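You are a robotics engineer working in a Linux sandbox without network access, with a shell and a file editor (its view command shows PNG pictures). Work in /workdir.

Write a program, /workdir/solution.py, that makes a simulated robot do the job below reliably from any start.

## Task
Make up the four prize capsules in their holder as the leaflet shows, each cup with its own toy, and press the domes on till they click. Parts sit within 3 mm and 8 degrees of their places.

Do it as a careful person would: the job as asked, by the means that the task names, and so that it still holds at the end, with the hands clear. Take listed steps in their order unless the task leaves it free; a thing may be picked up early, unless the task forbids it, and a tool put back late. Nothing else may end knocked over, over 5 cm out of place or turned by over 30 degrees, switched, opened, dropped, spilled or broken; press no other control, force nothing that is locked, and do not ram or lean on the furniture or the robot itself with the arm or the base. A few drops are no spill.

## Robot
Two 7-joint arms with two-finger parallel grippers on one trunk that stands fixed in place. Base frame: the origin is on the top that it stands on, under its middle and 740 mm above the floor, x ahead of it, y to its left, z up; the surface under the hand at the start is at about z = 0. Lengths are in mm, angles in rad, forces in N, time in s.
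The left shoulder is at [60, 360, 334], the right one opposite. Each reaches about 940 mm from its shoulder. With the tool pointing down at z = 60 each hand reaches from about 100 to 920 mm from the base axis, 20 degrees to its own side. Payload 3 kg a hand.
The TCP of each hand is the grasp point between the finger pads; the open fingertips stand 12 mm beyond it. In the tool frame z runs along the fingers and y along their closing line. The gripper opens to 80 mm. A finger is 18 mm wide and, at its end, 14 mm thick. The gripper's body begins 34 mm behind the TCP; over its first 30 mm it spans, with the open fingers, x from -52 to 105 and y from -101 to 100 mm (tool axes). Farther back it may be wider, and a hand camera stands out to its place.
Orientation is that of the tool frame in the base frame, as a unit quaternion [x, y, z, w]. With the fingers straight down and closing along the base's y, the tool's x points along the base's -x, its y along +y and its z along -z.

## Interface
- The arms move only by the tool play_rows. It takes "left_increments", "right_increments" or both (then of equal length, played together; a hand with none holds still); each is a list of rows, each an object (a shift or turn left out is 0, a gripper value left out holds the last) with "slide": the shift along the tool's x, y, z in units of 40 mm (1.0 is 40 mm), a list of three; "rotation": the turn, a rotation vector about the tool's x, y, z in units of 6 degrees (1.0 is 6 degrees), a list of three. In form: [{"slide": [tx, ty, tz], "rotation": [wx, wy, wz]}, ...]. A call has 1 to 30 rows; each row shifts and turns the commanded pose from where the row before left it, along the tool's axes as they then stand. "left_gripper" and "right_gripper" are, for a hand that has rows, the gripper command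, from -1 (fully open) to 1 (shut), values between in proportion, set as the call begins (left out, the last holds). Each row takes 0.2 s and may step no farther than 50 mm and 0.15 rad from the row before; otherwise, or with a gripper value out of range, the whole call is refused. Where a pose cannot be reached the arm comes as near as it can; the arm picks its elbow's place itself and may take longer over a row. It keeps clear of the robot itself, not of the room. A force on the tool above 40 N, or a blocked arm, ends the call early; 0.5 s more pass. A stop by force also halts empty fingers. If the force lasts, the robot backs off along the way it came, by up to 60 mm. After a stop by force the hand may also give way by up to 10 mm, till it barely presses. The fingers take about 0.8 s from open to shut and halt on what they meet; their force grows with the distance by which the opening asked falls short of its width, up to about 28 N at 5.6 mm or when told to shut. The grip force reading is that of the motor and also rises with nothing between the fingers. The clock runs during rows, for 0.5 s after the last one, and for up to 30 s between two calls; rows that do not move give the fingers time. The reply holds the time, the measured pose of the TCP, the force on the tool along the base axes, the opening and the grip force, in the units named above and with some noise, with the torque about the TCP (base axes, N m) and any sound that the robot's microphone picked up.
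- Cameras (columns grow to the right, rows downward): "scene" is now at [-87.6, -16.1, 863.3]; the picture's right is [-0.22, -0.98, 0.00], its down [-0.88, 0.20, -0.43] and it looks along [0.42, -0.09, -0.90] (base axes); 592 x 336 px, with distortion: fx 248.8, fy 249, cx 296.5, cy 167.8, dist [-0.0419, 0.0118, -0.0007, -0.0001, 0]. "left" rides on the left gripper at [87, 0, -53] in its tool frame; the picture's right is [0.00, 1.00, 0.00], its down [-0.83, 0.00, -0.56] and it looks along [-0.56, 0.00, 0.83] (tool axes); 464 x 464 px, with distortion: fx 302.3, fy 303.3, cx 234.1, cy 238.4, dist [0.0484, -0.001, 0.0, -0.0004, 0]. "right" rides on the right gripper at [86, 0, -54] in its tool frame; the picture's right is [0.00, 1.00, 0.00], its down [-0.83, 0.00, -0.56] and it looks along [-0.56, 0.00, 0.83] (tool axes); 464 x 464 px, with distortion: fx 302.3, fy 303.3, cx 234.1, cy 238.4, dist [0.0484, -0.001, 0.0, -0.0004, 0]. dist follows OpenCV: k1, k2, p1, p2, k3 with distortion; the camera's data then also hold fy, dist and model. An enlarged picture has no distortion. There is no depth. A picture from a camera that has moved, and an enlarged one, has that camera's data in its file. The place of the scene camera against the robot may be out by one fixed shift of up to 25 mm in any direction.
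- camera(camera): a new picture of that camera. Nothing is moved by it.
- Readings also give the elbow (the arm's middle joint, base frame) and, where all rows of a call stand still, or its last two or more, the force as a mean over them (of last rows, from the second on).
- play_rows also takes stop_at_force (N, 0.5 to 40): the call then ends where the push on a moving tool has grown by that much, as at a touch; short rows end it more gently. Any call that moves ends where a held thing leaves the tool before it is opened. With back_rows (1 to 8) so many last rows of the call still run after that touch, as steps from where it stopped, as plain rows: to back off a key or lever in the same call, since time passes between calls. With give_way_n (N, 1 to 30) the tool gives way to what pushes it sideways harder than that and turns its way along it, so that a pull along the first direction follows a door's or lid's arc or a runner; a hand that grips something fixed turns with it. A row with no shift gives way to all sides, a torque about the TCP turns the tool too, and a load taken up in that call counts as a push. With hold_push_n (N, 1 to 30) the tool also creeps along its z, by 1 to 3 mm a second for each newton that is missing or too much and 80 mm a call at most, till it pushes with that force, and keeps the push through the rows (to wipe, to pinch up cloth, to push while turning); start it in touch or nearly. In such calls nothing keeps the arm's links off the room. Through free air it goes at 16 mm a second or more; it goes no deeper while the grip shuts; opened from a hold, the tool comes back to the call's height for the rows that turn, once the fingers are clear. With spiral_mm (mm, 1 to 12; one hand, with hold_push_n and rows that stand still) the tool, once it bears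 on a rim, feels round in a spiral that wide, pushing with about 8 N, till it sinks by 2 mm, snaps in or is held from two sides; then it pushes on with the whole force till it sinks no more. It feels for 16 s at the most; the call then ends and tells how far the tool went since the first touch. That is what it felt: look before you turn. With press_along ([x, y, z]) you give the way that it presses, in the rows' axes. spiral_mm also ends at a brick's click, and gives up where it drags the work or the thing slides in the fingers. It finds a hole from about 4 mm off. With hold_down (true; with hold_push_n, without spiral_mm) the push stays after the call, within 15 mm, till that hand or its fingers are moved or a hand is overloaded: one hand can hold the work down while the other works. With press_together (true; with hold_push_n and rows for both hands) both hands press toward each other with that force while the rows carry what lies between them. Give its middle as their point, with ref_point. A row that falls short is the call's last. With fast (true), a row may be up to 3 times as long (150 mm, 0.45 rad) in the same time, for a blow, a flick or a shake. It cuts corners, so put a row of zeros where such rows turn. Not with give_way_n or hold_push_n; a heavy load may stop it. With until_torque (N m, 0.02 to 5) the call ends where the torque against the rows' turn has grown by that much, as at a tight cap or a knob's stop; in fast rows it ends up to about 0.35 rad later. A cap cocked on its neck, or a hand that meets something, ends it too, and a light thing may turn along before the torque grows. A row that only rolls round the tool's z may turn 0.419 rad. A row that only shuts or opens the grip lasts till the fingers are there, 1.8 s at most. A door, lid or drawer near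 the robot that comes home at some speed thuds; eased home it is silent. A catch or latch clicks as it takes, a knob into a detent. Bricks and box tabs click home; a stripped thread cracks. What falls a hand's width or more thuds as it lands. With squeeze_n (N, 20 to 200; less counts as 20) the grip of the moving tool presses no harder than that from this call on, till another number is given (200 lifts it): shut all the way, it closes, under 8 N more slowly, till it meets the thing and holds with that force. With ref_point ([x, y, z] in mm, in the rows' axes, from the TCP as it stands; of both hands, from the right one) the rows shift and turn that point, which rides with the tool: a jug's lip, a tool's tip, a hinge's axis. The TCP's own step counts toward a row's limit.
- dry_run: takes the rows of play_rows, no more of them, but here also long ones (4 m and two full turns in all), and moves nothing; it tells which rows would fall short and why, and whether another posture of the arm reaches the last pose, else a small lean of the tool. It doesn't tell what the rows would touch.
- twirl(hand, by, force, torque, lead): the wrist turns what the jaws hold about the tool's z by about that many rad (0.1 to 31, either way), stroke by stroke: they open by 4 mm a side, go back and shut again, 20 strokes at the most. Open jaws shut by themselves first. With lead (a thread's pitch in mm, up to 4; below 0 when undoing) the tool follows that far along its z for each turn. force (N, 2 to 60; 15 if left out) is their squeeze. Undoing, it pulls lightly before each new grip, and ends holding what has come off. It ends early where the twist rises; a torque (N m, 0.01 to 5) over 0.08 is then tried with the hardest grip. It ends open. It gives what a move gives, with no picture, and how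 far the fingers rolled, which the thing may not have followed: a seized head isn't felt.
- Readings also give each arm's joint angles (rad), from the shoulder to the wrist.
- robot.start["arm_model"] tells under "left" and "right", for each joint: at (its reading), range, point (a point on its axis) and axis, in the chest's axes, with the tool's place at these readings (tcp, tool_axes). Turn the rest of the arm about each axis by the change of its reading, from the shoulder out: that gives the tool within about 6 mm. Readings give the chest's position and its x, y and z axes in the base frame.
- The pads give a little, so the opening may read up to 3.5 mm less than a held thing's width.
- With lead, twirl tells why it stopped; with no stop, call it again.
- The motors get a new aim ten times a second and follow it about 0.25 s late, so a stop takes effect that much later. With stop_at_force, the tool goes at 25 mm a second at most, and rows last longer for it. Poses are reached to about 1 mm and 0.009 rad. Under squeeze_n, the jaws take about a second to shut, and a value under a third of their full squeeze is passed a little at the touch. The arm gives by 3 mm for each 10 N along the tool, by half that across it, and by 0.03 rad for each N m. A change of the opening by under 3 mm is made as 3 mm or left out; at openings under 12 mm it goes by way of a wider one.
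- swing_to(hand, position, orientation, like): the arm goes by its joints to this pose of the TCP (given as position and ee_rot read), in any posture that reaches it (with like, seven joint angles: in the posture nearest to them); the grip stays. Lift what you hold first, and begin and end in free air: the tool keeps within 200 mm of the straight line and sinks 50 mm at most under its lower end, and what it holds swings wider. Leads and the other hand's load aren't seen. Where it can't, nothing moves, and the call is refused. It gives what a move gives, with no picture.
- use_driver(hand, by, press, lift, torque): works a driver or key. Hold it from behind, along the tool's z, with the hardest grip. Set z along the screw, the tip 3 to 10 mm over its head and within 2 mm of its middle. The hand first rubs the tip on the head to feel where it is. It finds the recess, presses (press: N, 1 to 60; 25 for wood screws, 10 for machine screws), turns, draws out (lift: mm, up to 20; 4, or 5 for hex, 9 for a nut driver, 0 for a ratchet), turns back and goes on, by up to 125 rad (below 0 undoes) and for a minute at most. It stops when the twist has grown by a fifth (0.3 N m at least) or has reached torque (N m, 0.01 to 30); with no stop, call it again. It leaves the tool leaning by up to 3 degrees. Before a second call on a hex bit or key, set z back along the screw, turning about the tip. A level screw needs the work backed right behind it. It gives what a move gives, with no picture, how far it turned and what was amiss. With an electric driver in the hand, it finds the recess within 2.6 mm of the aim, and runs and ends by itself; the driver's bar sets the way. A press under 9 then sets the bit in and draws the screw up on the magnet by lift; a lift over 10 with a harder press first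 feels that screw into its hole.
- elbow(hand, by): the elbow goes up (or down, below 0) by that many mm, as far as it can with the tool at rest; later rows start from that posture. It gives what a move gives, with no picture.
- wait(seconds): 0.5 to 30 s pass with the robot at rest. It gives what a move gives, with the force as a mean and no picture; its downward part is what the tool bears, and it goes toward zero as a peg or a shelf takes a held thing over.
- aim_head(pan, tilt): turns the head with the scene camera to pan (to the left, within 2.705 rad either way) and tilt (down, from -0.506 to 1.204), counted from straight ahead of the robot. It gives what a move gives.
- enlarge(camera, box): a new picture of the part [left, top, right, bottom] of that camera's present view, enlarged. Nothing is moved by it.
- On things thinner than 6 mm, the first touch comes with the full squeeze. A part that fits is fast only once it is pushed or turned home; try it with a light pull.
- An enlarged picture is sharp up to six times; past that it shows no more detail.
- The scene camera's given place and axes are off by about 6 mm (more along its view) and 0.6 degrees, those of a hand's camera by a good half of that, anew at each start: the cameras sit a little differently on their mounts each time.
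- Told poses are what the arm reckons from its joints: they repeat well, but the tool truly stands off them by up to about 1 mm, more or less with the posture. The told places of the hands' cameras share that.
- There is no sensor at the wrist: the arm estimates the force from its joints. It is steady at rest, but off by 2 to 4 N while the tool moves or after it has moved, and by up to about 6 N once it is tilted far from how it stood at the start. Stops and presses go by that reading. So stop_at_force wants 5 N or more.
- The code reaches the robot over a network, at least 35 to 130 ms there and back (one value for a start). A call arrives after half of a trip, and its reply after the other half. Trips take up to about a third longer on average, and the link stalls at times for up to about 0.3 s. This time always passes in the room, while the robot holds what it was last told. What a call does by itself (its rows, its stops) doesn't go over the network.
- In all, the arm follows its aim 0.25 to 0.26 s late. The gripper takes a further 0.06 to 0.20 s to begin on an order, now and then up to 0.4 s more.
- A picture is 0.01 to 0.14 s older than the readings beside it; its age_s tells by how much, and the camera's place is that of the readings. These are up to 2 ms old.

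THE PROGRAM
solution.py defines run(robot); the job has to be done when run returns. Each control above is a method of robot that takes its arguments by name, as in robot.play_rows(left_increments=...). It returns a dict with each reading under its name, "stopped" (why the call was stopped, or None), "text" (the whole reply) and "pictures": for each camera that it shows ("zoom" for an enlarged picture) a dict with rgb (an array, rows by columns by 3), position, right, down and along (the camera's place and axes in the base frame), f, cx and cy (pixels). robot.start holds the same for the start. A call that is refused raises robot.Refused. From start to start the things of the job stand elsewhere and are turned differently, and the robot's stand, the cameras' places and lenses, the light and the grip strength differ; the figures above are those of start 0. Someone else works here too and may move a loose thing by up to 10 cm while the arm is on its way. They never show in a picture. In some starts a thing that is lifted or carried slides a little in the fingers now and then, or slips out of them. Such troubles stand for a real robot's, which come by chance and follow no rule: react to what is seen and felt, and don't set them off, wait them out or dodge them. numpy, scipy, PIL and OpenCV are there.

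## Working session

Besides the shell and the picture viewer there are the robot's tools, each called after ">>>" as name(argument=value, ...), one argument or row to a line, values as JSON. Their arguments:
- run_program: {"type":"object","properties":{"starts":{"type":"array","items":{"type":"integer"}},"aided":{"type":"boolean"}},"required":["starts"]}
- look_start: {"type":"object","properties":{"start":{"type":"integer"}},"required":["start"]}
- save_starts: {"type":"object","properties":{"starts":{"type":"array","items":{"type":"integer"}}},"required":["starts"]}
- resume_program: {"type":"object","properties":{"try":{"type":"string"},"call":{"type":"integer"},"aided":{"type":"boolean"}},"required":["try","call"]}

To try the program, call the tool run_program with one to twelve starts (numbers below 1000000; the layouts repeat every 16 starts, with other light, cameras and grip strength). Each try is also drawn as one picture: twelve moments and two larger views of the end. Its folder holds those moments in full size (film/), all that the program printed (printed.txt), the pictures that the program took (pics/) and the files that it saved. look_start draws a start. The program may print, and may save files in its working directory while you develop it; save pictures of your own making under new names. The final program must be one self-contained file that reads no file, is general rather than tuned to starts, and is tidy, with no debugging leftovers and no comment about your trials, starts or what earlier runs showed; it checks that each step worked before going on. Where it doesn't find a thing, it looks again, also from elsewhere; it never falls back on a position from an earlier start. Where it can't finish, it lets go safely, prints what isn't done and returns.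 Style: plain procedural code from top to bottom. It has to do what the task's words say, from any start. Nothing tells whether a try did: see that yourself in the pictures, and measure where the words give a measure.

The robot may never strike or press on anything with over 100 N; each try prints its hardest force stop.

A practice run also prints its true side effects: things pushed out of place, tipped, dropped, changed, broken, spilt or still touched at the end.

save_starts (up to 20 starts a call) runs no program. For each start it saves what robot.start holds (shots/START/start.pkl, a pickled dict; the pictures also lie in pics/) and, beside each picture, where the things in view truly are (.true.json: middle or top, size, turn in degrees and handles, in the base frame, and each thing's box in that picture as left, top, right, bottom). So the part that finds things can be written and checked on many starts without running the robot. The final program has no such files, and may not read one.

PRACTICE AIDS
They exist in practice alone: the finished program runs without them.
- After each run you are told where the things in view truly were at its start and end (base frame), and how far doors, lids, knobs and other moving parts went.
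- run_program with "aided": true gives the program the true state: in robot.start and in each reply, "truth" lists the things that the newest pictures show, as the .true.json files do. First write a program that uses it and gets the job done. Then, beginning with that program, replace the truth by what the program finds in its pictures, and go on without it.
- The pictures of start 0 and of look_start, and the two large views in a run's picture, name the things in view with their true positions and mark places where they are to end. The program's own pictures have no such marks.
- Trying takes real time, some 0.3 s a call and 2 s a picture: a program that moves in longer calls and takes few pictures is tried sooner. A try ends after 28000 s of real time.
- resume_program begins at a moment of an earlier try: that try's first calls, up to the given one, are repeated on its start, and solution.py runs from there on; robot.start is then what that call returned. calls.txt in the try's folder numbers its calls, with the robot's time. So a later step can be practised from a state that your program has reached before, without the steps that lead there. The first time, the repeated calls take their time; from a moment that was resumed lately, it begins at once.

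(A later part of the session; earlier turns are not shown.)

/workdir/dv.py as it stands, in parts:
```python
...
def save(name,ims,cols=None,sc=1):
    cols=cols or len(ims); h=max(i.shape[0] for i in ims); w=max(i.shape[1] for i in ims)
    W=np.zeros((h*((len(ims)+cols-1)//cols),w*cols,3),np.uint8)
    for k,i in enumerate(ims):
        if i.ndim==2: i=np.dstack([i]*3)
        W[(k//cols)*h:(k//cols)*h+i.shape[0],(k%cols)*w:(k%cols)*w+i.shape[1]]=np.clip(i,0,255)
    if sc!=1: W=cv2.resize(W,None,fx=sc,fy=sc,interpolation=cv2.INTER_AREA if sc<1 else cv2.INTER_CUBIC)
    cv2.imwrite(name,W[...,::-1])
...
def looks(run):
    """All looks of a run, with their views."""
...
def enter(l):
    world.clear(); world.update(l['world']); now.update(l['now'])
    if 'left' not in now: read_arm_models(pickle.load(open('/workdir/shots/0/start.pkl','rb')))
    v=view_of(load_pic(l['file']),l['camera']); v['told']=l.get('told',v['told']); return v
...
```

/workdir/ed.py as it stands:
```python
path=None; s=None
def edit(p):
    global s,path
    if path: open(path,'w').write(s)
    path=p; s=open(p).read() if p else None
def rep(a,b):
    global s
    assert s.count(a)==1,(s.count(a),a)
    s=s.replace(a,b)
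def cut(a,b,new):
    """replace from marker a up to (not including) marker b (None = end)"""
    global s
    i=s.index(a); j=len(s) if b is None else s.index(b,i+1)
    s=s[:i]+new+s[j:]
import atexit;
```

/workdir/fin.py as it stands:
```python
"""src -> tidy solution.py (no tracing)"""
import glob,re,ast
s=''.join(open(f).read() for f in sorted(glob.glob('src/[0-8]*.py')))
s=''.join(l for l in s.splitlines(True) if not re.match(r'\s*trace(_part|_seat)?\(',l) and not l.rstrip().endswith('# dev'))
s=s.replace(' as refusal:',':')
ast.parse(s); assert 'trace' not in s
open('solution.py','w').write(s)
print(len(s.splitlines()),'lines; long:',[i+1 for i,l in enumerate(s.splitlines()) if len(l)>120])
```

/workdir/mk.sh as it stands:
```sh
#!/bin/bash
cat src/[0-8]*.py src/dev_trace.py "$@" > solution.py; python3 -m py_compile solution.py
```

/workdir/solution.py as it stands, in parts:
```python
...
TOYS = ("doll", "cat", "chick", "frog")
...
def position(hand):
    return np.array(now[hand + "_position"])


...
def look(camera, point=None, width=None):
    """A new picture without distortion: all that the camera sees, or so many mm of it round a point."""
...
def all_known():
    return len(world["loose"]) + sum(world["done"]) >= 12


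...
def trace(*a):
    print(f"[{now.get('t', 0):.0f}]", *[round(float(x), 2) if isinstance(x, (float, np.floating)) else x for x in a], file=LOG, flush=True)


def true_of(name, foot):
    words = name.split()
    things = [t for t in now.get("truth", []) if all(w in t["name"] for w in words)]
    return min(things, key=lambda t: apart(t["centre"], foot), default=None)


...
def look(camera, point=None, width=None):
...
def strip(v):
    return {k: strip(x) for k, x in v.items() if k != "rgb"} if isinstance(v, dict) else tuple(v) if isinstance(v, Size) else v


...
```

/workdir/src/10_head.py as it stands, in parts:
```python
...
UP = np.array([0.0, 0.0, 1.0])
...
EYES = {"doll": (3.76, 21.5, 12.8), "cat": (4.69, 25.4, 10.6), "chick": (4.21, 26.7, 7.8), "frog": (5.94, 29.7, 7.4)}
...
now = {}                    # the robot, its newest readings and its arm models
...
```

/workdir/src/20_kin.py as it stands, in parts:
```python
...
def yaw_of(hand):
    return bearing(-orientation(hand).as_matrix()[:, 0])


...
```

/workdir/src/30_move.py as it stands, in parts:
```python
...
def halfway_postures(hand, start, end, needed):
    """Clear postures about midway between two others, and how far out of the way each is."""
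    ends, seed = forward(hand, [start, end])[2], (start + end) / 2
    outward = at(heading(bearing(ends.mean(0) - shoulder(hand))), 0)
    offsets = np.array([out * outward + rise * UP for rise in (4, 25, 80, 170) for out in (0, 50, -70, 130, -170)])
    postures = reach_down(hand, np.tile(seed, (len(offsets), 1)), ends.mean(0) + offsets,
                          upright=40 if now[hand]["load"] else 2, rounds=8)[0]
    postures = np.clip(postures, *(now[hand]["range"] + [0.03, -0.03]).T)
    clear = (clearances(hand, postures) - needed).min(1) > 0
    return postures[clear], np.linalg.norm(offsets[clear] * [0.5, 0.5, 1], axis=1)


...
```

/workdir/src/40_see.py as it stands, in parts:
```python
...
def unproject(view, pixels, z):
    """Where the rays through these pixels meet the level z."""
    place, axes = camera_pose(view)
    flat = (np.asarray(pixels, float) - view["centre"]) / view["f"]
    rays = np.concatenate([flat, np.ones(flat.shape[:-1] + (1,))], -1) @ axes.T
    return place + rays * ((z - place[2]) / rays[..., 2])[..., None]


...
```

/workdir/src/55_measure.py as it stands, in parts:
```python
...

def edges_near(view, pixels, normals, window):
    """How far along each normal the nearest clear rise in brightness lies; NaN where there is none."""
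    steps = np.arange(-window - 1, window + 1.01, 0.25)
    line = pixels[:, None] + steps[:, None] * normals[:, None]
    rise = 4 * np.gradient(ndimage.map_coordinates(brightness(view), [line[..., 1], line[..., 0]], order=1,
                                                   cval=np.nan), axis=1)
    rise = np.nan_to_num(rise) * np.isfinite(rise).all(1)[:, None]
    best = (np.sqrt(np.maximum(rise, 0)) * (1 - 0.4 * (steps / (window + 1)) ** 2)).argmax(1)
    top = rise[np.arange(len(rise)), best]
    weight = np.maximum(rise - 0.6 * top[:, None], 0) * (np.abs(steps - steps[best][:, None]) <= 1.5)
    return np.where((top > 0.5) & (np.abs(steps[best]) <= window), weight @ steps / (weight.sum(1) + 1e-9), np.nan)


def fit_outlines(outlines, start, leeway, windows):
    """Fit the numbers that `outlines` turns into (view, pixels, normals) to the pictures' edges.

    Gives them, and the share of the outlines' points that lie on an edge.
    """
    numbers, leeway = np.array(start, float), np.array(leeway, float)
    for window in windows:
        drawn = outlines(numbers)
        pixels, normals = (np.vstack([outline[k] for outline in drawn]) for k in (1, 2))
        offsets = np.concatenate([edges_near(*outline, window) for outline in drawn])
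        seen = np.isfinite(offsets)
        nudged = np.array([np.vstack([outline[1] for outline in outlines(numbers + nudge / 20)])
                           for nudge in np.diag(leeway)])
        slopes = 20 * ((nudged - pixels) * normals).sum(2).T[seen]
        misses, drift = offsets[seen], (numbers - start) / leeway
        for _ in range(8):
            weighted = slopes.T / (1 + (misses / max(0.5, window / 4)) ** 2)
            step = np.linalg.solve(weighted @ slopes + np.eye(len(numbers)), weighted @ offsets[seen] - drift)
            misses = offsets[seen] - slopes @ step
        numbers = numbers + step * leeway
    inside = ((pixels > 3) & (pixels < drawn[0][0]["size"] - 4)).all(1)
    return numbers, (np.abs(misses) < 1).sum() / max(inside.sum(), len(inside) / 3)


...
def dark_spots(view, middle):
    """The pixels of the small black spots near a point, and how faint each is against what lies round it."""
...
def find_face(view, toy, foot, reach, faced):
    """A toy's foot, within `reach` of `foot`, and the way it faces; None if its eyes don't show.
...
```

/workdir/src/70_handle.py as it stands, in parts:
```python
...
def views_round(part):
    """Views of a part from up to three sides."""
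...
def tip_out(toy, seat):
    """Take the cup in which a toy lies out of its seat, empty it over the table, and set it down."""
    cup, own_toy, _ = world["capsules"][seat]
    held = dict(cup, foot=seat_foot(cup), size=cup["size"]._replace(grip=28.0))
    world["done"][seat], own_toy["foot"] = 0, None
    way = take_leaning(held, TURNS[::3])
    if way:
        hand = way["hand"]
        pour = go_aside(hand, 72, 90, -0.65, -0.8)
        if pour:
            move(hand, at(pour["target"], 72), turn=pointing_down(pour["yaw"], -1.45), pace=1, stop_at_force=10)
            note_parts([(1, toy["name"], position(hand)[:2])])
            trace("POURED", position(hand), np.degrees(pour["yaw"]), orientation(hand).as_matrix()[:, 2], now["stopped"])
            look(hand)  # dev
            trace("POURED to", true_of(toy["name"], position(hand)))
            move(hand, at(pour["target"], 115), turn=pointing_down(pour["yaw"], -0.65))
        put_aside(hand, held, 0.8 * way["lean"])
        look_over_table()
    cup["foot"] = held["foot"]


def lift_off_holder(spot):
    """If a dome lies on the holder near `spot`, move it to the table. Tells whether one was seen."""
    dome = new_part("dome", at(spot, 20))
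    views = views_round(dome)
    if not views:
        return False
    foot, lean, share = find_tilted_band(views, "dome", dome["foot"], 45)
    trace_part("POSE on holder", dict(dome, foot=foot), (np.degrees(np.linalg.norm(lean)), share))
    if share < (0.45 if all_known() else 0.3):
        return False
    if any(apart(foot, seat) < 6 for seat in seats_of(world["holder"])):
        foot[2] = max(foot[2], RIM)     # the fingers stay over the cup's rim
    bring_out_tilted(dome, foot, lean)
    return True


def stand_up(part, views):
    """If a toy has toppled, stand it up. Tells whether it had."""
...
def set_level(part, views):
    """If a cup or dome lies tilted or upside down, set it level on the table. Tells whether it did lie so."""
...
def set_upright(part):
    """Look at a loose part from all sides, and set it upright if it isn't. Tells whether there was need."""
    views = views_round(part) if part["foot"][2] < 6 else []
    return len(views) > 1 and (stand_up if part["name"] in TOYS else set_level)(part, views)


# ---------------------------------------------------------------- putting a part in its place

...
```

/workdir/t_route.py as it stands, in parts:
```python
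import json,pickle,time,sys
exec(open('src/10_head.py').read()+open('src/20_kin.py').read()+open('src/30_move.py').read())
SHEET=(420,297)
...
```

```bash
cd /workdir && cat > tmp_ed.py <<'EOF'
from ed import *
edit("src/70_handle.py")
rep('''    if share < (0.45 if all_known() else 0.3):
        return False
''','''    if share < (0.28 if np.linalg.norm(lean) > 0.52 else 0.44):     # a cup's rim passes for a faint band that leans little
        return False
''')
rep('''    views = views_round(part) if part["foot"][2] < 6 else []
    return len(views) > 1 and (stand_up if part["name"] in TOYS else set_level)(part, views)
''','''    views = views_round(part) if part["foot"][2] < 6 else []
    if part["name"] in TOYS:
        return len(views) > 1 and stand_up(part, views)
    return len(views) > 0 and set_level(part, views)
''')
rep('''            look(hand)  # dev
            trace("POURED to", true_of(toy["name"], position(hand)))
''','')
edit(None)
EOF
python3 tmp_ed.py; python3 fin.py; sed -n '/^def lift_off_holder/,/^def stand_up/p' solution.py; cat src/50_find.py | sed -n '1,/^def over_holder/p'
```

```text
1777 lines; long: [1459]
def lift_off_holder(spot):
    """If a dome lies on the holder near `spot`, move it to the table. Tells whether one was seen."""
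    dome = new_part("dome", at(spot, 20))
    views = views_round(dome)
    if not views:
        return False
    foot, lean, share = find_tilted_band(views, "dome", dome["foot"], 45)
    if share < (0.28 if np.linalg.norm(lean) > 0.52 else 0.44):     # a cup's rim passes for a faint band that leans little
        return False
    if any(apart(foot, seat) < 6 for seat in seats_of(world["holder"])):
        foot[2] = max(foot[2], RIM)     # the fingers stay over the cup's rim
    bring_out_tilted(dome, foot, lean)
    return True


def stand_up(part, views):

# ---------------------------------------------------------------- finding things

def seats_of(holder):
    """The middles of the four seats, from the robot's left to its right."""
    return holder[:2] + np.outer([1.5, 0.5, -0.5, -1.5], PITCH * heading(holder[2] + np.pi / 2))


def nooks_of(holder):
    """The places beside the seats where a toy can come to stand on the holder's plate."""
    places = np.array(list(product((-28, 28), (-150, -PITCH, 0, PITCH, 150))))
    return holder[:2] + places @ heading(holder[2] + np.array([0, np.pi / 2])).T


def find_holder(views, middle, half_size):
    """The holder's place and turn as these views show it, by its four pale rings; or None.

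    A camera that is nearer or farther than told shows the row of rings to another scale.
    """
    step = 1.5
    grid = level_grid(middle, half_size, step, BANDS["seat"][1])
    patch = mosaic(views, grid, step)
    _, saturation, value = hue_saturation_value(patch)
    grey = ring_mean((saturation < 0.14) & (value > 110), 0, 33, step)
    votes = ring_mean(value, 27.5, 32, step) - (ring_mean(value, 22, 26, step) + ring_mean(value, 33, 36, step)) / 2
    votes = np.clip(votes, 0, 40) * np.clip(2 * grey - 1, 0, 1)
    best = (3.0, None)
    for turn, scale in product(np.radians(np.arange(-20, 21)), np.arange(0.92, 1.09, 0.02)):
        shifted = [cv2.warpAffine(votes, np.array([[1, 0, y / step], [0, 1, x / step]]), votes.shape[::-1])
                   for x, y in scale * seats_of(np.array([0, 0, turn]))]
        score = (np.mean(shifted, 0) + np.min(shifted, 0)) / 2
        if score.max() > best[0]:
            best = (score.max(), np.append(grid[peak(score)][:2], turn))
    trace("holder", best)
    return best[1]


def find_leaflet(views, holder):
    """The middle of the leaflet's lower edge, and the ways across and up its sheet; or None."""
    step = 2.0
    grid = level_grid(holder[:2] + [215, 0], (135, 400), step, 0.0)
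    _, saturation, value = hue_saturation_value(mosaic(views, grid, step))
    paper = ndimage.binary_opening((saturation < 0.2) & (value > 135), iterations=1)
    paper = ndimage.binary_opening(ndimage.binary_fill_holes(ndimage.binary_closing(paper, iterations=2)), iterations=9)
    labels, count = ndimage.label(paper)
    if not count:
        return None
    sheet = grid[labels == np.argmax(np.bincount(labels.ravel())[1:]) + 1][:, :2]
    turns = np.radians(np.arange(-30, 30.1, 0.25))
    depths = sheet @ heading(turns)
    turn = turns[np.argmax((depths < np.percentile(depths, 0.3, axis=0) + 8).sum(0))]
    back, across = heading(turn), heading(turn - np.pi / 2)
    edge = np.percentile(sheet @ back, 0.3)
    width = (sheet @ across)[sheet @ back < edge + 25]
    trace("leaflet width", np.ptp(width))
    if abs(np.ptp(width) - SHEET[0]) > 60:
        return None
    foot = edge * back + (width.min() + width.max()) / 2 * across
    return at(foot, 0), at(across, 0), at(np.sin(SHEET_LEAN) * back, np.cos(SHEET_LEAN))


def read_leaflet(camera, leaflet):
    """The cup and the toy for each seat, from the leaflet's view from above; or None."""
    foot, across, upward = leaflet
    middle, step, pitch = foot + 135 * across + 66 * upward, 0.5, 27.1
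    rights, ups = np.meshgrid(np.arange(-72, 72, step), np.arange(35, -35, -step))
    patch = sample(look(camera, middle, 170), middle + rights[..., None] * across + ups[..., None] * upward)
    value = np.nan_to_num(patch).max(2)
    patch = 300 * (np.nan_to_num(patch) / np.median(patch[value > np.percentile(value, 60)], 0)) ** 1.7

    def at_the_seats(image):
        return np.array([np.roll(image, round((1.5 - seat) * pitch / step), 1) for seat in range(4)])

    row, column = peak(at_the_seats(ring_mean(np.minimum(hue_saturation_value(patch)[1], 0.4), 0, 9, step)).sum(0))
    plan = []
    for names, inner, outer in ((CUPS, 5, 7.5), (TOYS, 0, 3)):
        scores = np.array([at_the_seats(ring_mean(likeness(name, patch), inner, outer, step))[:, row, column]
                           for name in names]).T
        seats, chosen = linear_sum_assignment(scores, maximize=True)
        trace("leaflet", scores[seats, chosen], np.sort(scores, None)[-5])
        if np.sort(scores[seats, chosen])[1] < 0.15:
            return None
        plan.append([names[index] for index in chosen])
    return plan


def over_holder(points, margin=0.0):
```

```bash
cd /workdir && cat > tmp_ed.py <<'EOF'
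from ed import *
edit("src/70_handle.py")
rep('''    if share < (0.28 if np.linalg.norm(lean) > 0.52 else 0.44):     # a cup's rim passes for a faint band that leans little
''','''    if share < (0.28 if np.linalg.norm(lean) > 0.52 else 0.44):     # a cup's rim can pass for a faint, level band
''')
edit(None)
EOF
python3 tmp_ed.py; python3 fin.py; ./mk.sh
```

```text
1777 lines; long: []
```

>>> run_program(
  starts=[140,141,142,143,144,145,146,147],
  aided=true,
)

```text
start 140: the program ran to its end; ended at 579 s after 408 calls; force stops 0; side effects: none; picture: runs/075_start140/film.png
truly, at the start (base frame, mm): pink capsule cup middle [241.0, 226.0, 13.0], turned -121.0 degrees; blue capsule cup middle [336.0, 318.0, 13.0], turned 21.0 degrees; toy cat middle [432.0, -223.0, 18.0], turned 48.0 degrees; orange capsule cup middle [435.0, 86.0, 13.0], turned 164.0 degrees; toy chick middle [264.0, -124.0, 16.0], turned -76.0 degrees; purple capsule cup middle [110.0, 47.0, 13.0], turned 175.0 degrees; toy frog middle [185.0, -26.0, 15.0], turned -153.0 degrees; clear capsule dome middle [455.0, -288.0, 16.0], turned 75.0 degrees; clear capsule dome middle [435.0, -114.0, 16.0], turned -67.0 degrees; clear capsule dome middle [160.0, -190.0, 16.0], turned 21.0 degrees; capsule leaflet middle [630.0, -213.0, 133.0], turned -91.0 degrees
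truly, at the end (base frame, mm): pink capsule cup middle [340.0, -11.0, 25.0], turned 179.0 degrees; toy doll middle [341.0, -10.0, 32.0], turned -91.0 degrees; blue capsule cup middle [340.0, -90.0, 25.0], turned 7.0 degrees; toy cat middle [340.0, -89.0, 34.0], turned -89.0 degrees; orange capsule cup middle [340.0, -169.0, 25.0], turned 172.0 degrees; toy chick middle [339.0, -169.0, 32.0], turned -91.0 degrees; purple capsule cup middle [340.0, -250.0, 25.0], turned -95.0 degrees; toy frog middle [339.0, -250.0, 31.0], turned -89.0 degrees; clear capsule dome middle [340.0, -169.0, 50.0], turned 14.0 degrees; clear capsule dome middle [340.0, -250.0, 50.0], turned -23.0 degrees; clear capsule dome middle [340.0, -11.0, 50.0], turned 51.0 degrees; clear capsule dome middle [340.0, -90.0, 50.0], turned 66.0 degrees

start 141: the program ran to its end; ended at 557 s after 415 calls; force stops 0; side effects: none; picture: runs/075_start141/film.png
truly, at the start (base frame, mm): pink capsule cup middle [81.0, 93.0, 13.0], turned -43.0 degrees; toy doll middle [318.0, -171.0, 16.0], turned 13.0 degrees; blue capsule cup middle [444.0, 70.0, 13.0], turned -176.0 degrees; toy cat middle [518.0, 377.0, 18.0], turned -159.0 degrees; orange capsule cup middle [433.0, 288.0, 13.0], turned 9.0 degrees; toy chick middle [408.0, 150.0, 16.0], turned -121.0 degrees; toy frog middle [234.0, 263.0, 15.0], turned 78.0 degrees; clear capsule dome middle [425.0, -132.0, 16.0], turned -140.0 degrees; clear capsule dome middle [185.0, -147.0, 16.0], turned 89.0 degrees; clear capsule dome middle [153.0, -53.0, 16.0], turned 27.0 degrees; clear capsule dome middle [359.0, -323.0, 16.0], turned -132.0 degrees; capsule leaflet middle [625.0, 97.0, 133.0], turned -83.0 degrees
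truly, at the end (base frame, mm): pink capsule cup middle [340.0, 190.0, 25.0], turned 152.0 degrees; toy doll middle [340.0, 189.0, 32.0], turned -91.0 degrees; blue capsule cup middle [340.0, 111.0, 25.0], turned -161.0 degrees; toy cat middle [340.0, 110.0, 34.0], turned -90.0 degrees; orange capsule cup middle [340.0, 30.0, 25.0], turned 53.0 degrees; toy chick middle [340.0, 30.0, 32.0], turned -90.0 degrees; purple capsule cup middle [339.0, -50.0, 25.0], turned 155.0 degrees; toy frog middle [340.0, -50.0, 31.0], turned -90.0 degrees; clear capsule dome middle [340.0, 111.0, 50.0], turned -96.0 degrees; clear capsule dome middle [340.0, 30.0, 50.0], turned 134.0 degrees; clear capsule dome middle [340.0, 190.0, 50.0], turned 42.0 degrees; clear capsule dome middle [339.0, -50.0, 50.0], turned -72.0 degrees; dish cloth middle [551.0, -799.0, 41.0], its own corners [[392.0, -954.0, 41.0], [695.0, -957.0, 42.0], [703.0, -653.0, 41.0], [401.0, -651.0, 41.0]], 100% lying open

start 142: the program ran to its end; ended at 580 s after 428 calls; force stops 0; side effects: none; picture: runs/075_start142/film.png
truly, at the start (base frame, mm): pink capsule cup middle [434.0, 397.0, 13.0], turned 24.0 degrees; toy doll middle [253.0, 74.0, 16.0], turned 46.0 degrees; blue capsule cup middle [134.0, 115.0, 13.0], turned -17.0 degrees; toy cat middle [421.0, -197.0, 18.0], turned 151.0 degrees; orange capsule cup middle [69.0, 217.0, 13.0], turned -150.0 degrees; toy chick middle [233.0, -138.0, 16.0], turned -104.0 degrees; purple capsule cup middle [471.0, 305.0, 13.0], turned 128.0 degrees; toy frog middle [183.0, -90.0, 15.0], turned -168.0 degrees; clear capsule dome middle [183.0, -209.0, 16.0], turned 71.0 degrees; clear capsule dome middle [275.0, -468.0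, 16.0], turned 178.0 degrees; clear capsule dome middle [434.0, -33.0, 16.0], turned -105.0 degrees; clear capsule dome middle [391.0, -345.0, 16.0], turned -81.0 degrees; capsule leaflet middle [616.0, 7.0, 133.0], turned -101.0 degrees
truly, at the end (base frame, mm): pink capsule cup middle [340.0, 90.0, 25.0], turned 9.0 degrees; toy doll middle [339.0, 91.0, 32.0], turned -90.0 degrees; blue capsule cup middle [341.0, 10.0, 25.0], turned -77.0 degrees; toy cat middle [340.0, 10.0, 34.0], turned -89.0 degrees; orange capsule cup middle [340.0, -70.0, 25.0], turned 164.0 degrees; toy chick middle [340.0, -70.0, 32.0], turned -90.0 degrees; purple capsule cup middle [340.0, -150.0, 25.0], turned 112.0 degrees; toy frog middle [340.0, -150.0, 31.0], turned -89.0 degrees; clear capsule dome middle [340.0, 90.0, 50.0], turned 176.0 degrees; clear capsule dome middle [340.0, -70.0, 50.0], turned 37.0 degrees; clear capsule dome middle [340.0, -150.0, 50.0], turned 20.0 degrees; clear capsule dome middle [341.0, 10.0, 50.0], turned 9.0 degrees

start 143: the program ran to its end; ended at 585 s after 408 calls; force stops 0; side effects: none; picture: runs/075_start143/film.png
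truly, at the start (base frame, mm): pink capsule cup middle [399.0, 330.0, 13.0], turned -4.0 degrees; toy doll middle [425.0, 107.0, 16.0], turned -68.0 degrees; blue capsule cup middle [92.0, 183.0, 13.0], turned 76.0 degrees; toy cat middle [397.0, 402.0, 18.0], turned -30.0 degrees; orange capsule cup middle [208.0, 142.0, 13.0], turned 81.0 degrees; toy chick middle [264.0, 35.0, 16.0], turned -99.0 degrees; purple capsule cup middle [189.0, 278.0, 13.0], turned 106.0 degrees; toy frog middle [438.0, 238.0, 15.0], turned 78.0 degrees; clear capsule dome middle [428.0, 5.0, 16.0], turned 66.0 degrees; clear capsule dome middle [251.0, -258.0, 16.0], turned -152.0 degrees; clear capsule dome middle [390.0, -211.0, 16.0], turned -116.0 degrees; clear capsule dome middle [248.0, -392.0, 16.0], turned -59.0 degrees; capsule leaflet middle [599.0, 13.0, 133.0], turned -91.0 degrees
truly, at the end (base frame, mm): pink capsule cup middle [340.0, 190.0, 25.0], turned -4.0 degrees; toy doll middle [340.0, 190.0, 32.0], turned -91.0 degrees; blue capsule cup middle [340.0, 110.0, 25.0], turned 32.0 degrees; toy cat middle [341.0, 110.0, 34.0], turned -90.0 degrees; orange capsule cup middle [340.0, 29.0, 25.0], turned 65.0 degrees; toy chick middle [340.0, 30.0, 32.0], turned -90.0 degrees; purple capsule cup middle [340.0, -50.0, 25.0], turned 52.0 degrees; toy frog middle [341.0, -50.0, 31.0], turned -89.0 degrees; clear capsule dome middle [340.0, 190.0, 50.0], turned 80.0 degrees; clear capsule dome middle [340.0, 29.0, 50.0], turned -92.0 degrees; clear capsule dome middle [340.0, 110.0, 50.0], turned -116.0 degrees; clear capsule dome middle [340.0, -50.0, 50.0], turned 150.0 degrees; dish cloth middle [551.0, -799.0, 41.0], its own corners [[393.0, -954.0, 41.0],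 [696.0, -957.0, 42.0], [704.0, -653.0, 41.0], [401.0, -651.0, 41.0]], 100% lying open

start 144: the program ran to its end; ended at 629 s after 429 calls; force stops 0; side effects: none; picture: runs/075_start144/film.png
truly, at the start (base frame, mm): pink capsule cup middle [82.0, 184.0, 13.0], turned 34.0 degrees; toy doll middle [198.0, -45.0, 16.0], turned 23.0 degrees; blue capsule cup middle [312.0, 185.0, 13.0], turned 163.0 degrees; toy cat middle [306.0, 258.0, 18.0], turned 10.0 degrees; orange capsule cup middle [229.0, 289.0, 13.0], turned -108.0 degrees; toy chick middle [118.0, -204.0, 16.0], turned 118.0 degrees; purple capsule cup middle [391.0, 300.0, 13.0], turned -136.0 degrees; toy frog middle [197.0, 8.0, 15.0], turned 126.0 degrees; clear capsule dome middle [216.0, -342.0, 16.0], turned 37.0 degrees; clear capsule dome middle [400.0, -273.0, 16.0], turned 149.0 degrees; clear capsule dome middle [82.0, -117.0, 16.0], turned 34.0 degrees; clear capsule dome middle [193.0, -434.0, 16.0], turned -82.0 degrees; capsule leaflet middle [575.0, 34.0, 133.0], turned -83.0 degrees; gift box leaflet middle [851.0, 280.0, 133.0], turned 90.0 degrees
truly, at the end (base frame, mm): pink capsule cup middle [291.0, 40.0, 25.0], turned -11.0 degrees; toy doll middle [290.0, 39.0, 32.0], turned -90.0 degrees; blue capsule cup middle [290.0, -40.0, 25.0], turned 163.0 degrees; toy cat middle [290.0, -40.0, 34.0], turned -90.0 degrees; orange capsule cup middle [290.0, -120.0, 25.0], turned 147.0 degrees; toy chick middle [290.0, -120.0, 32.0], turned -91.0 degrees; purple capsule cup middle [290.0, -200.0, 25.0], turned -136.0 degrees; toy frog middle [290.0, -200.0, 31.0], turned -90.0 degrees; clear capsule dome middle [290.0, -120.0, 50.0], turned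 135.0 degrees; clear capsule dome middle [290.0, -40.0, 50.0], turned 119.0 degrees; clear capsule dome middle [291.0, 40.0, 50.0], turned 169.0 degrees; clear capsule dome middle [290.0, -200.0, 50.0], turned -178.0 degrees

start 145: the program ran to its end; ended at 585 s after 404 calls; force stops 0; side effects: none; picture: runs/075_start145/film.png
truly, at the start (base frame, mm): pink capsule cup middle [233.0, 306.0, 13.0], turned 98.0 degrees; toy doll middle [262.0, -239.0, 16.0], turned 15.0 degrees; blue capsule cup middle [210.0, 135.0, 13.0], turned -12.0 degrees; toy cat middle [176.0, -242.0, 18.0], turned 148.0 degrees; orange capsule cup middle [445.0, -29.0, 13.0], turned -89.0 degrees; toy chick middle [367.0, -490.0, 16.0], turned -82.0 degrees; purple capsule cup middle [210.0, -93.0, 13.0], turned 52.0 degrees; toy frog middle [405.0, -182.0, 15.0], turned -104.0 degrees; clear capsule dome middle [428.0, -462.0, 16.0], turned -180.0 degrees; clear capsule dome middle [284.0, -431.0, 16.0], turned 121.0 degrees; clear capsule dome middle [395.0, -592.0, 16.0], turned -163.0 degrees; capsule leaflet middle [619.0, -154.0, 133.0], turned -89.0 degrees
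truly, at the end (base frame, mm): pink capsule cup middle [340.0, -11.0, 25.0], turned -7.0 degrees; toy doll middle [341.0, -11.0, 32.0], turned -91.0 degrees; blue capsule cup middle [341.0, -90.0, 25.0], turned -12.0 degrees; toy cat middle [340.0, -91.0, 34.0], turned -90.0 degrees; orange capsule cup middle [340.0, -170.0, 25.0], turned -89.0 degrees; toy chick middle [341.0, -170.0, 32.0], turned -90.0 degrees; purple capsule cup middle [340.0, -250.0, 25.0], turned 81.0 degrees; toy frog middle [340.0, -250.0, 31.0], turned -89.0 degrees; clear capsule dome middle [340.0, -11.0, 50.0], turned 38.0 degrees; clear capsule dome middle [340.0, -170.0, 50.0], turned 180.0 degrees; clear capsule dome middle [341.0, -90.0, 50.0], turned -14.0 degrees; clear capsule dome middle [340.0, -250.0, 50.0], turned -103.0 degrees

start 146: the program ran to its end; ended at 558 s after 403 calls; force stops 0; side effects: none; picture: runs/075_start146/film.png
truly, at the start (base frame, mm): pink capsule cup middle [413.0, 207.0, 13.0], turned 65.0 degrees; toy doll middle [412.0, -326.0, 16.0], turned -104.0 degrees; blue capsule cup middle [484.0, 336.0, 13.0], turned -51.0 degrees; toy cat middle [473.0, 81.0, 18.0], turned 173.0 degrees; orange capsule cup middle [241.0, 124.0, 13.0], turned -25.0 degrees; toy chick middle [222.0, -39.0, 16.0], turned 14.0 degrees; purple capsule cup middle [283.0, 261.0, 13.0], turned -164.0 degrees; toy frog middle [481.0, 134.0, 15.0], turned 174.0 degrees; clear capsule dome middle [262.0, -409.0, 16.0], turned 126.0 degrees; clear capsule dome middle [175.0, -198.0, 16.0], turned 146.0 degrees; clear capsule dome middle [448.0, -25.0, 16.0], turned -136.0 degrees; clear capsule dome middle [406.0, -538.0, 16.0], turned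 43.0 degrees; capsule leaflet middle [632.0, -27.0, 133.0], turned -88.0 degrees; gift box leaflet middle [901.0, 280.0, 133.0], turned 90.0 degrees
truly, at the end (base frame, mm): pink capsule cup middle [340.0, 39.0, 25.0], turned 80.0 degrees; toy doll middle [340.0, 39.0, 32.0], turned -91.0 degrees; blue capsule cup middle [340.0, -39.0, 25.0], turned -51.0 degrees; toy cat middle [340.0, -39.0, 34.0], turned -88.0 degrees; orange capsule cup middle [340.0, -119.0, 25.0], turned -55.0 degrees; toy chick middle [341.0, -120.0, 32.0], turned -91.0 degrees; purple capsule cup middle [341.0, -200.0, 25.0], turned 166.0 degrees; toy frog middle [341.0, -200.0, 31.0], turned -91.0 degrees; clear capsule dome middle [340.0, -119.0, 50.0], turned -10.0 degrees; clear capsule dome middle [340.0, -39.0, 50.0], turned -169.0 degrees; clear capsule dome middle [340.0, 39.0, 50.0], turned -151.0 degrees; clear capsule dome middle [341.0, -200.0, 50.0], turned 74.0 degrees

start 147: the program ran to its end; ended at 699 s after 481 calls; force stops 0; side effects: none; picture: runs/075_start147/film.png
truly, at the start (base frame, mm): pink capsule cup middle [180.0, -80.0, 13.0], turned -157.0 degrees; toy doll middle [229.0, 125.0, 16.0], turned 54.0 degrees; blue capsule cup middle [310.0, 155.0, 13.0], turned -140.0 degrees; toy cat middle [235.0, -264.0, 18.0], turned -169.0 degrees; orange capsule cup middle [314.0, 339.0, 13.0], turned 96.0 degrees; toy chick middle [282.0, -512.0, 16.0], turned 133.0 degrees; purple capsule cup middle [444.0, -117.0, 13.0], turned 71.0 degrees; toy frog middle [93.0, 215.0, 15.0], turned -27.0 degrees; clear capsule dome middle [447.0, -353.0, 16.0], turned 132.0 degrees; clear capsule dome middle [273.0, -200.0, 16.0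], turned -87.0 degrees; clear capsule dome middle [447.0, -255.0, 16.0], turned -158.0 degrees; capsule leaflet middle [632.0, -41.0, 133.0], turned -95.0 degrees
truly, at the end (base frame, mm): pink capsule cup middle [340.0, -10.0, 25.0], turned -127.0 degrees; blue capsule cup middle [340.0, -90.0, 25.0], turned -144.0 degrees; toy cat middle [340.0, -91.0, 34.0], turned -93.0 degrees; orange capsule cup middle [340.0, -170.0, 25.0], turned 141.0 degrees; toy chick middle [340.0, -170.0, 32.0], turned -90.0 degrees; purple capsule cup middle [340.0, -250.0, 25.0], turned 71.0 degrees; toy frog middle [341.0, -250.0, 31.0], turned -90.0 degrees; clear capsule dome middle [340.0, -170.0, 50.0], turned 147.0 degrees; clear capsule dome middle [340.0, -10.0, 50.0], turned -58.0 degrees; clear capsule dome middle [340.0, -90.0, 50.0], turned 127.0 degrees; clear capsule dome middle [340.0, -250.0, 50.0], turned 1.0 degrees
```

```bash
cd /workdir && python3 sm.py 075 2>&1 | cut -c1-200 | tail -40; grep -a "TRUE" runs/075_start147/trace.txt | cut -c1-220
```

```text
[115] refused  <orange cup 2 >
[120] refused  <orange cup 2 >
[121] BRING OUT orange cup right 0.3 3 2.69 [ 70.  220.5   0. ]
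[343] SET RIGHT frog -1.14 [ 4.83 -1.51  0.  ]  <frog 3 >
[390] held (3, 0.1) 0.0 [0.75 0.06 0.01] [0. 0.] 0.38  <dome 0 >
cup 0.2 dol 1.2/0 dom 0.2 | cup 0.9 cat 0.2/1 dom 0.9 | cup 0.4 chi 0.4/0 dom 0.4 | cup 0.6 fro 0.6/1 dom 0.6 [580]
## runs/075_start143 
[148] BRING OUT purple cup right 0.42 4 26.88 [193. 282.   0.]
[340] SET RIGHT frog -0.91 [ 5.93  3.35 -0.  ]  <frog 3 >
cup 0.4 dol 0.4/-1 dom 0.4 | cup 0.4 cat 0.7/0 dom 0.4 | cup 1.2 chi 0.3/0 dom 1.2 | cup 0.2 fro 0.9/1 dom 0.2 [585]
## runs/075_start144 
[141] STOPPED play_rows  4 (right hand):   <orange cup 2 >
[170] held (3, 0.1) 0.73 [-0.03 -0.01  0.05] [0. 0.] 0.49  <purple cup 3 >
[329] SET RIGHT frog 0.63 [0.64 1.36 0.  ]  <frog 3 >
[460] BRING OUT dome left 0.42 4 26.65 [ 212.5 -340.5    0. ]
[540] BRING OUT dome right 0.3 3 10.97 [ 188.5 -432.     0. ]
[568] STOPPED play_rows  3 (right hand):   <dome 3 >
cup 1.0 dol 0.9/0 dom 1.0 | cup 0.1 cat 0.1/0 dom 0.1 | cup 0.1 chi 0.1/-1 dom 0.1 | cup 0.2 fro 0.2/0 dom 0.2 [629]
## runs/075_start145 
[78] held (3, 0.1) 0.73 [-0.02  0.01  0.15] [0. 0.] 0.44  <pink cup 0 >
[310] SET RIGHT frog -0.56 [-2.75  1.06  0.  ]  <frog 3 >
[340] BRING OUT dome left 0.42 16 4.2 [ 194.5 -388.5    0. ]
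cup 0.5 dol 0.9/-1 dom 0.5 | cup 0.7 cat 0.7/0 dom 0.7 | cup 1.0 chi 0.6/0 dom 1.0 | cup 1.3 fro 1.3/1 dom 1.3 [585]
## runs/075_start146 
[199] SET RIGHT doll 0.16 [ 1.79  0.64 -0.  ]  <doll 0 >
[251] held [-1.21 -0.02 -0.  ] -1.52  <cat 1 >
[341] SET RIGHT frog 2.15 [ 2.23 -1.91  0.  ]  <frog 3 >
[527] held (3, 0.1) 0.0 [ 0.07  0.18 -0.03] [0. 0.] 0.4  <dome 3 >
cup 1.7 dol 1.7/-1 dom 1.7 | cup 0.5 cat 0.5/2 dom 0.5 | cup 0.6 chi 0.9/-1 dom 0.6 | cup 0.6 fro 0.6/-1 dom 0.6 [558]
## runs/075_start147 
[109] STOPPED swing_to stopped (right hand): the held thing left the tool  <blue cup 1 >
[109] LOST blue cup [310.26 155.16   0.1 ] None ('stopped (right hand): the held thing left the tool  <blue cup 1 >
[142] POSE blue cup [361.31  84.38   0.87] None (0.5833612346630566, 0.7175925925925926) | err [ 0.31 -0.62  0.87] tilt 0  <blue cup 1 >
[260] held [2.66 0.24 0.  ] -2.15  <doll 0 >
[263] STOPPED play_rows  6 (right hand):   <doll 0 >
[270] SET RIGHT doll 0.14 [-2.67 -0.17  0.  ]  <doll 0 >
[381] BRING OUT frog right 0.3 3 11.76 [ 92.23 215.42   0.  ]
[446] SET RIGHT frog -0.11 [ 0.67 -1.27 -0.  ]  <frog 3 >
[615] BRING OUT dome right 0.3 3 2.65 [ 130.24 -479.88    0.  ]
cup 0.3 dol 0.7/-1 dom 0.3 | cup 0.6 cat 1.4/-3 dom 0.6 | cup 0.9 chi 0.9/0 dom 0.9 | cup 1.4 fro 0.5/0 dom 1.4 [699]
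[514] TRUE [('cup', array([ 0.  , -0.32, 25.  ]), -127.0, 0), ('doll', array([ 0.  ,  0.68, 32.  ]), -91.0, 0), ('dome', array([ 0.  , -0.32, 50.  ]), -58.0, 0)]
[561] TRUE [('cup', array([-0.44, -0.33, 25.  ]), -144.0, 0), ('cat', array([-0.44, -1.33, 34.  ]), -93.0, 0), ('dome', array([-0.44, -0.33, 50.  ]), 127.0, 0)]
[609] TRUE [('cup', array([-0.88, -0.33, 25.  ]), 141.0, 0), ('chick', array([-0.88, -0.33, 32.  ]), -90.0, 0), ('dome', array([-0.88, -0.33, 50.  ]), 147.0, 0)]
[691] TRUE [('cup', array([-1.32, -0.33, 25.  ]), 71.0, 0), ('frog', array([-0.32, -0.33, 31.  ]), -90.0, 0), ('dome', array([-1.32, -0.33, 50.  ]), 1.0, 0)]
```

View /workdir/runs/075_start147/film.png

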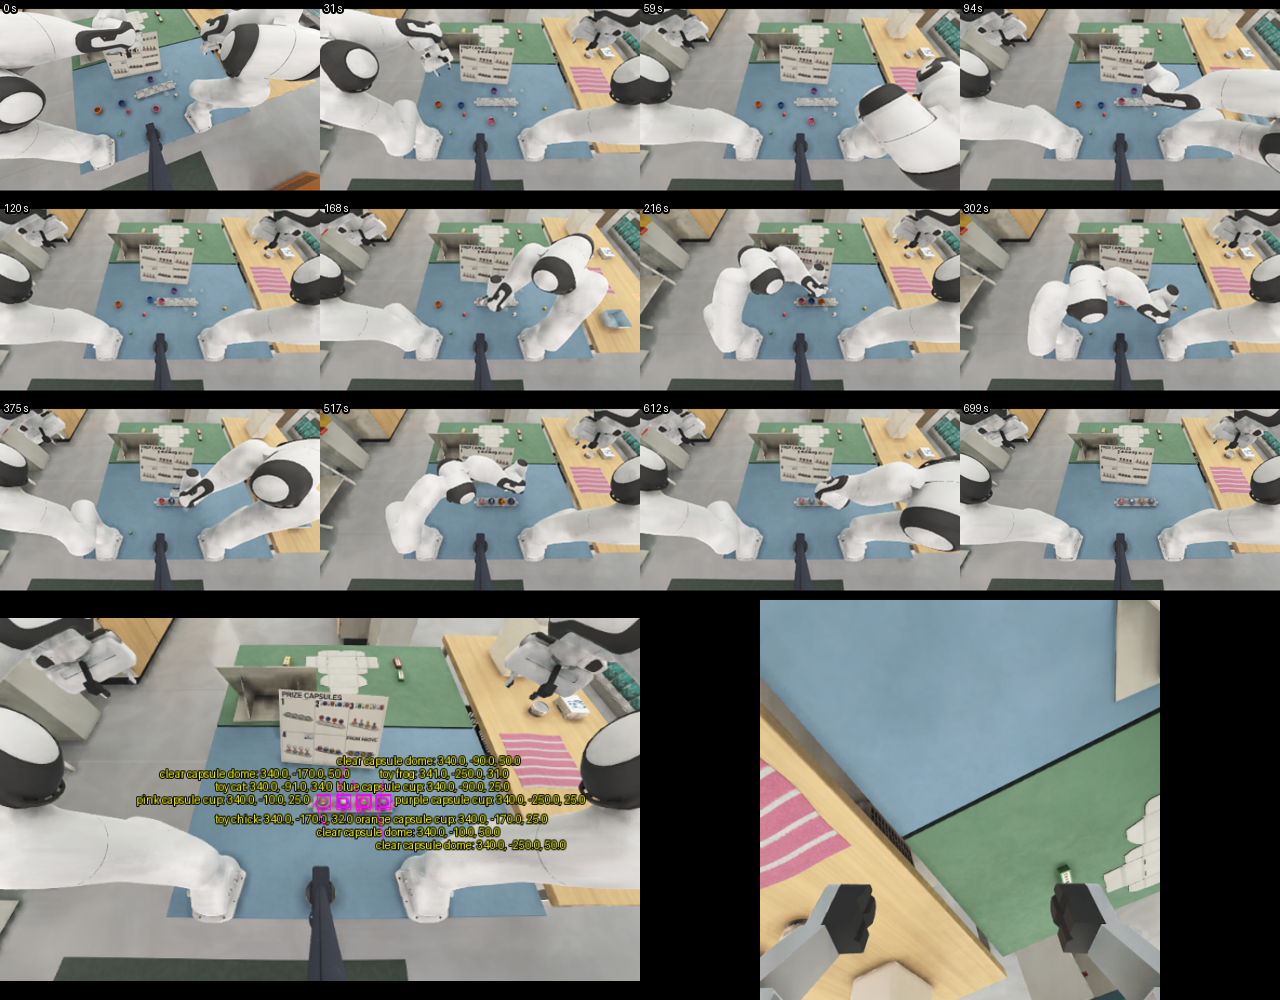

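```bash
cd /workdir; cp -r src src_bak75; cat > t_x.py <<'EOF'
import sys
from dv import *
ims=[]
for l in looks('runs/072_start2'):
    if 1255<l['now']['t']<1270 and l['by']=='measure':
        v=enter(l); p=l['part']; t=true_of('frog',p['foot'])
        half,height,ahead=EYES['frog']
        pixels,faint=dark_spots(v,p['foot']+height*UP)
        sp=unproject(v,pixels,p['foot'][2]+height)[:,:2]-p['foot'][:2]
        print(round(now['t']),np.degrees(yaw_of(l['camera'])).round(),t['yaw']-90,t['centre'],sp.round(1).tolist(),faint.round(2),[find_face(v,'frog',p['foot'],r,None) is not None for r in (9,12,15)])
        ims.append(v['rgb'])
save('tmp.png',ims,sc=0.6)
EOF
python3 t_x.py
```

```text
1261 -45.0 -187.0 [334.0, -199.0, 31.0] [[-12.7, 8.0], [-14.0, -3.8], [7.6, -50.6], [50.1, -8.5]] [0.02 1.13 2.12 2.73] [False, False, False]
1265 -165.0 -187.0 [334.0, -199.0, 31.0] [[-8.7, -8.8], [-13.6, 1.7], [-15.4, 8.0], [-16.9, -4.1], [-48.2, 18.9], [-32.4, -39.2]] [1.31 0.86 1.08 1.02 2.34 2.69] [False, False, False]
1268 105.0 -187.0 [334.0, -199.0, 31.0] [[8.3, -22.6], [-21.2, 15.0], [-10.5, 3.8]] [0.97 1.75 0.86] [False, False, False]
```

View /workdir/tmp.png

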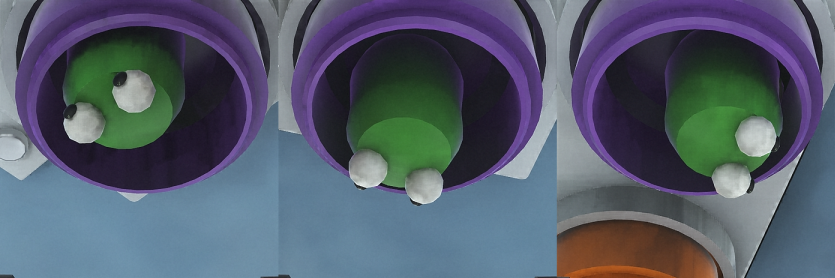

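```bash
cd /workdir && python3 fin.py && cat > t_lint.py <<'EOF'
import ast,builtins,re
s=open('solution.py').read(); tree=ast.parse(s)
top={}
for n in tree.body:
    if isinstance(n,(ast.FunctionDef,ast.ClassDef)): top[n.name]=n
    elif isinstance(n,ast.Assign):
        for t in n.targets:
            for x in ast.walk(t):
                if isinstance(x,ast.Name): top[x.id]=n
    elif isinstance(n,(ast.Import,ast.ImportFrom)):
        for a in n.names: top[a.asname or a.name]=n
loads=[x.id for x in ast.walk(tree) if isinstance(x,ast.Name) and isinstance(x.ctx,ast.Load)]
print('unused top:',[k for k in top if k not in loads])
for f in tree.body:
    if isinstance(f,ast.FunctionDef):
        st={x.id for x in ast.walk(f) if isinstance(x,ast.Name) and isinstance(x.ctx,ast.Store)}|{a.arg for x in ast.walk(f) if isinstance(x,ast.arguments) for a in x.args+x.kwonlyargs+[y for y in (x.vararg,x.kwarg) if y]}|{x.name for x in ast.walk(f) if isinstance(x,(ast.FunctionDef,ast.ExceptHandler)) and x is not f and x.name}
        ld={x.id for x in ast.walk(f) if isinstance(x,ast.Name) and isinstance(x.ctx,ast.Load)}
        un=[v for v in st-ld if v!='_']; undefined=[v for v in ld-st if v not in top and not hasattr(builtins,v)]; sh=[v for v in st if v in top]
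        if un or undefined or sh: print(f.name,'unused',un,'undefined',undefined,'shadows',sh)
print([l for l in s.splitlines() if re.search(r'open\(|truth|print\(|TODO|debug|\brun \d|start \d|trial',l)])
print('blank runs',len(re.findall(r'\n\n\n\n',s)), 'section heads w/o 2 blanks',len(re.findall(r'[^\n]\n\n# -----',s)))
EOF
python3 t_lint.py
```

```text
1777 lines; long: []
unused top: ['run']
halfway_postures unused [] undefined [] shadows ['rise']
edges_near unused [] undefined [] shadows ['rise']
['    def outlines(trial):', '        return [(view, *band_outline(view, kind, trial[:3], trial[3:], squash)) for view in views]', '    def misses(trial):', '        body = toy_body(toy, trial[2] * bool(tilt), trial[3])', '        body += at(trial, -body[:, 2].min())', '        return np.append(gaps[np.isfinite(gaps)], (trial - start) * [0.05, 0.05, 12, 1])', '    def rims(trial):', '        world[camera + " fix"] = trial[:6]', '        return np.array([project(view, at(seat, BANDS["seat"][1])) for view in views for seat in seats_of(trial[6:])])', '    def outlines(trial):', '        world[camera + " fix"] = trial[:6]', '        return [(view, *band_outline(view, "seat", at(seat, 0))) for view in views for seat in seats_of(trial[6:])]', '    start = least_squares(lambda trial: np.append((rims(trial) - pixels)[clear], (trial - start) / leeway),', '            print(f"Not done in capsule {seat + 1} from the left: {\', \'.join(part[\'name\'] for part in parts[done:])}.",', '        print(f"Nothing is done: {reason}.")']
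blank runs 0 section heads w/o 2 blanks 4
```

```bash
cd /workdir && cat > tmp_ed.py <<'EOF'
from ed import *
import re, ed, glob
edit("src/55_measure.py")
ed.s = re.sub(r'\btrial\b', 'values', ed.s)
i, j = ed.s.index("def edges_near"), ed.s.index("def fit_outlines")
body = ed.s[i:j]
head, code = body.split('"""\n', 1)
ed.s = ed.s[:i] + head + '"""\n' + re.sub(r'\brise\b', 'gain', code) + ed.s[j:]
edit("src/30_move.py")
rep("out * outward + rise * UP for rise in", "out * outward + lift * UP for lift in")
edit(None)
for f in sorted(glob.glob("src/[2-8]*.py")):
    s = open(f).read()
    open(f, "w").write("\n\n" + s.strip("\n") + "\n")
s = open("src/10_head.py").read(); open("src/10_head.py", "w").write(s.rstrip("\n") + "\n")
EOF
python3 tmp_ed.py; python3 fin.py; python3 t_lint.py | cut -c1-200; sed -n '/^def edges_near/,/^def fit_outlines/p;/^def fit_camera/,/^# ---/p' solution.py; diff <(cat src_bak75/[0-8]*.py) <(cat src/[0-8]*.py) | grep -c '^>'
```

```text
1781 lines; long: []
unused top: ['run']
['            print(f"Not done in capsule {seat + 1} from the left: {\', \'.join(part[\'name\'] for part in parts[done:])}.",', '        print(f"Nothing is done: {reason}.")']
blank runs 0 section heads w/o 2 blanks 0
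def edges_near(view, pixels, normals, window):
    """How far along each normal the nearest clear rise in brightness lies; NaN where there is none."""
    steps = np.arange(-window - 1, window + 1.01, 0.25)
    line = pixels[:, None] + steps[:, None] * normals[:, None]
    gain = 4 * np.gradient(ndimage.map_coordinates(brightness(view), [line[..., 1], line[..., 0]], order=1,
                                                   cval=np.nan), axis=1)
    gain = np.nan_to_num(gain) * np.isfinite(gain).all(1)[:, None]
    best = (np.sqrt(np.maximum(gain, 0)) * (1 - 0.4 * (steps / (window + 1)) ** 2)).argmax(1)
    top = gain[np.arange(len(gain)), best]
    weight = np.maximum(gain - 0.6 * top[:, None], 0) * (np.abs(steps - steps[best][:, None]) <= 1.5)
    return np.where((top > 0.5) & (np.abs(steps[best]) <= window), weight @ steps / (weight.sum(1) + 1e-9), np.nan)


def fit_outlines(outlines, start, leeway, windows):
def fit_camera(camera, views, holder, leeway):
    """Correct a camera's mount from its views of the empty seats. Gives the holder, or None if it doesn't fit."""
    def rims(values):
        world[camera + " fix"] = values[:6]
        return np.array([project(view, at(seat, BANDS["seat"][1])) for view in views for seat in seats_of(values[6:])])

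    def outlines(values):
        world[camera + " fix"] = values[:6]
        return [(view, *band_outline(view, "seat", at(seat, 0))) for view in views for seat in seats_of(values[6:])]

    start = np.append(world.get(camera + " fix", np.zeros(6)), holder)
    votes = [max(((view, *band_votes([view], "seat", at(seat, level), 18)) for level in range(-16, 17, 4)),
                 key=lambda vote: vote[1]) for view in views for seat in seats_of(holder)]
    pixels = np.array([project(view, foot + BANDS["seat"][1] * UP) for view, _, foot in votes])
    clear = np.array([vote for _, vote, _ in votes]) > 0.3
    start = least_squares(lambda values: np.append((rims(values) - pixels)[clear], (values - start) / leeway),
                          start, x_scale=leeway, loss="soft_l1").x
    numbers, share = fit_outlines(outlines, start, leeway, (4, 3, 2, 1.5))
    world[camera + " fix"] = numbers[:6]
    return numbers[6:] if share > 0.6 and clear.reshape(-1, 4).any(0).all() else None


# ---------------------------------------------------------------- getting to know the table
24
```

```bash
cd /workdir && cp solution.py final_076.py && cp -r src src_bak76; md5sum solution.py
```

```text
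899bd58d94c9d5f8d7a18c7cadf61894  solution.py
```

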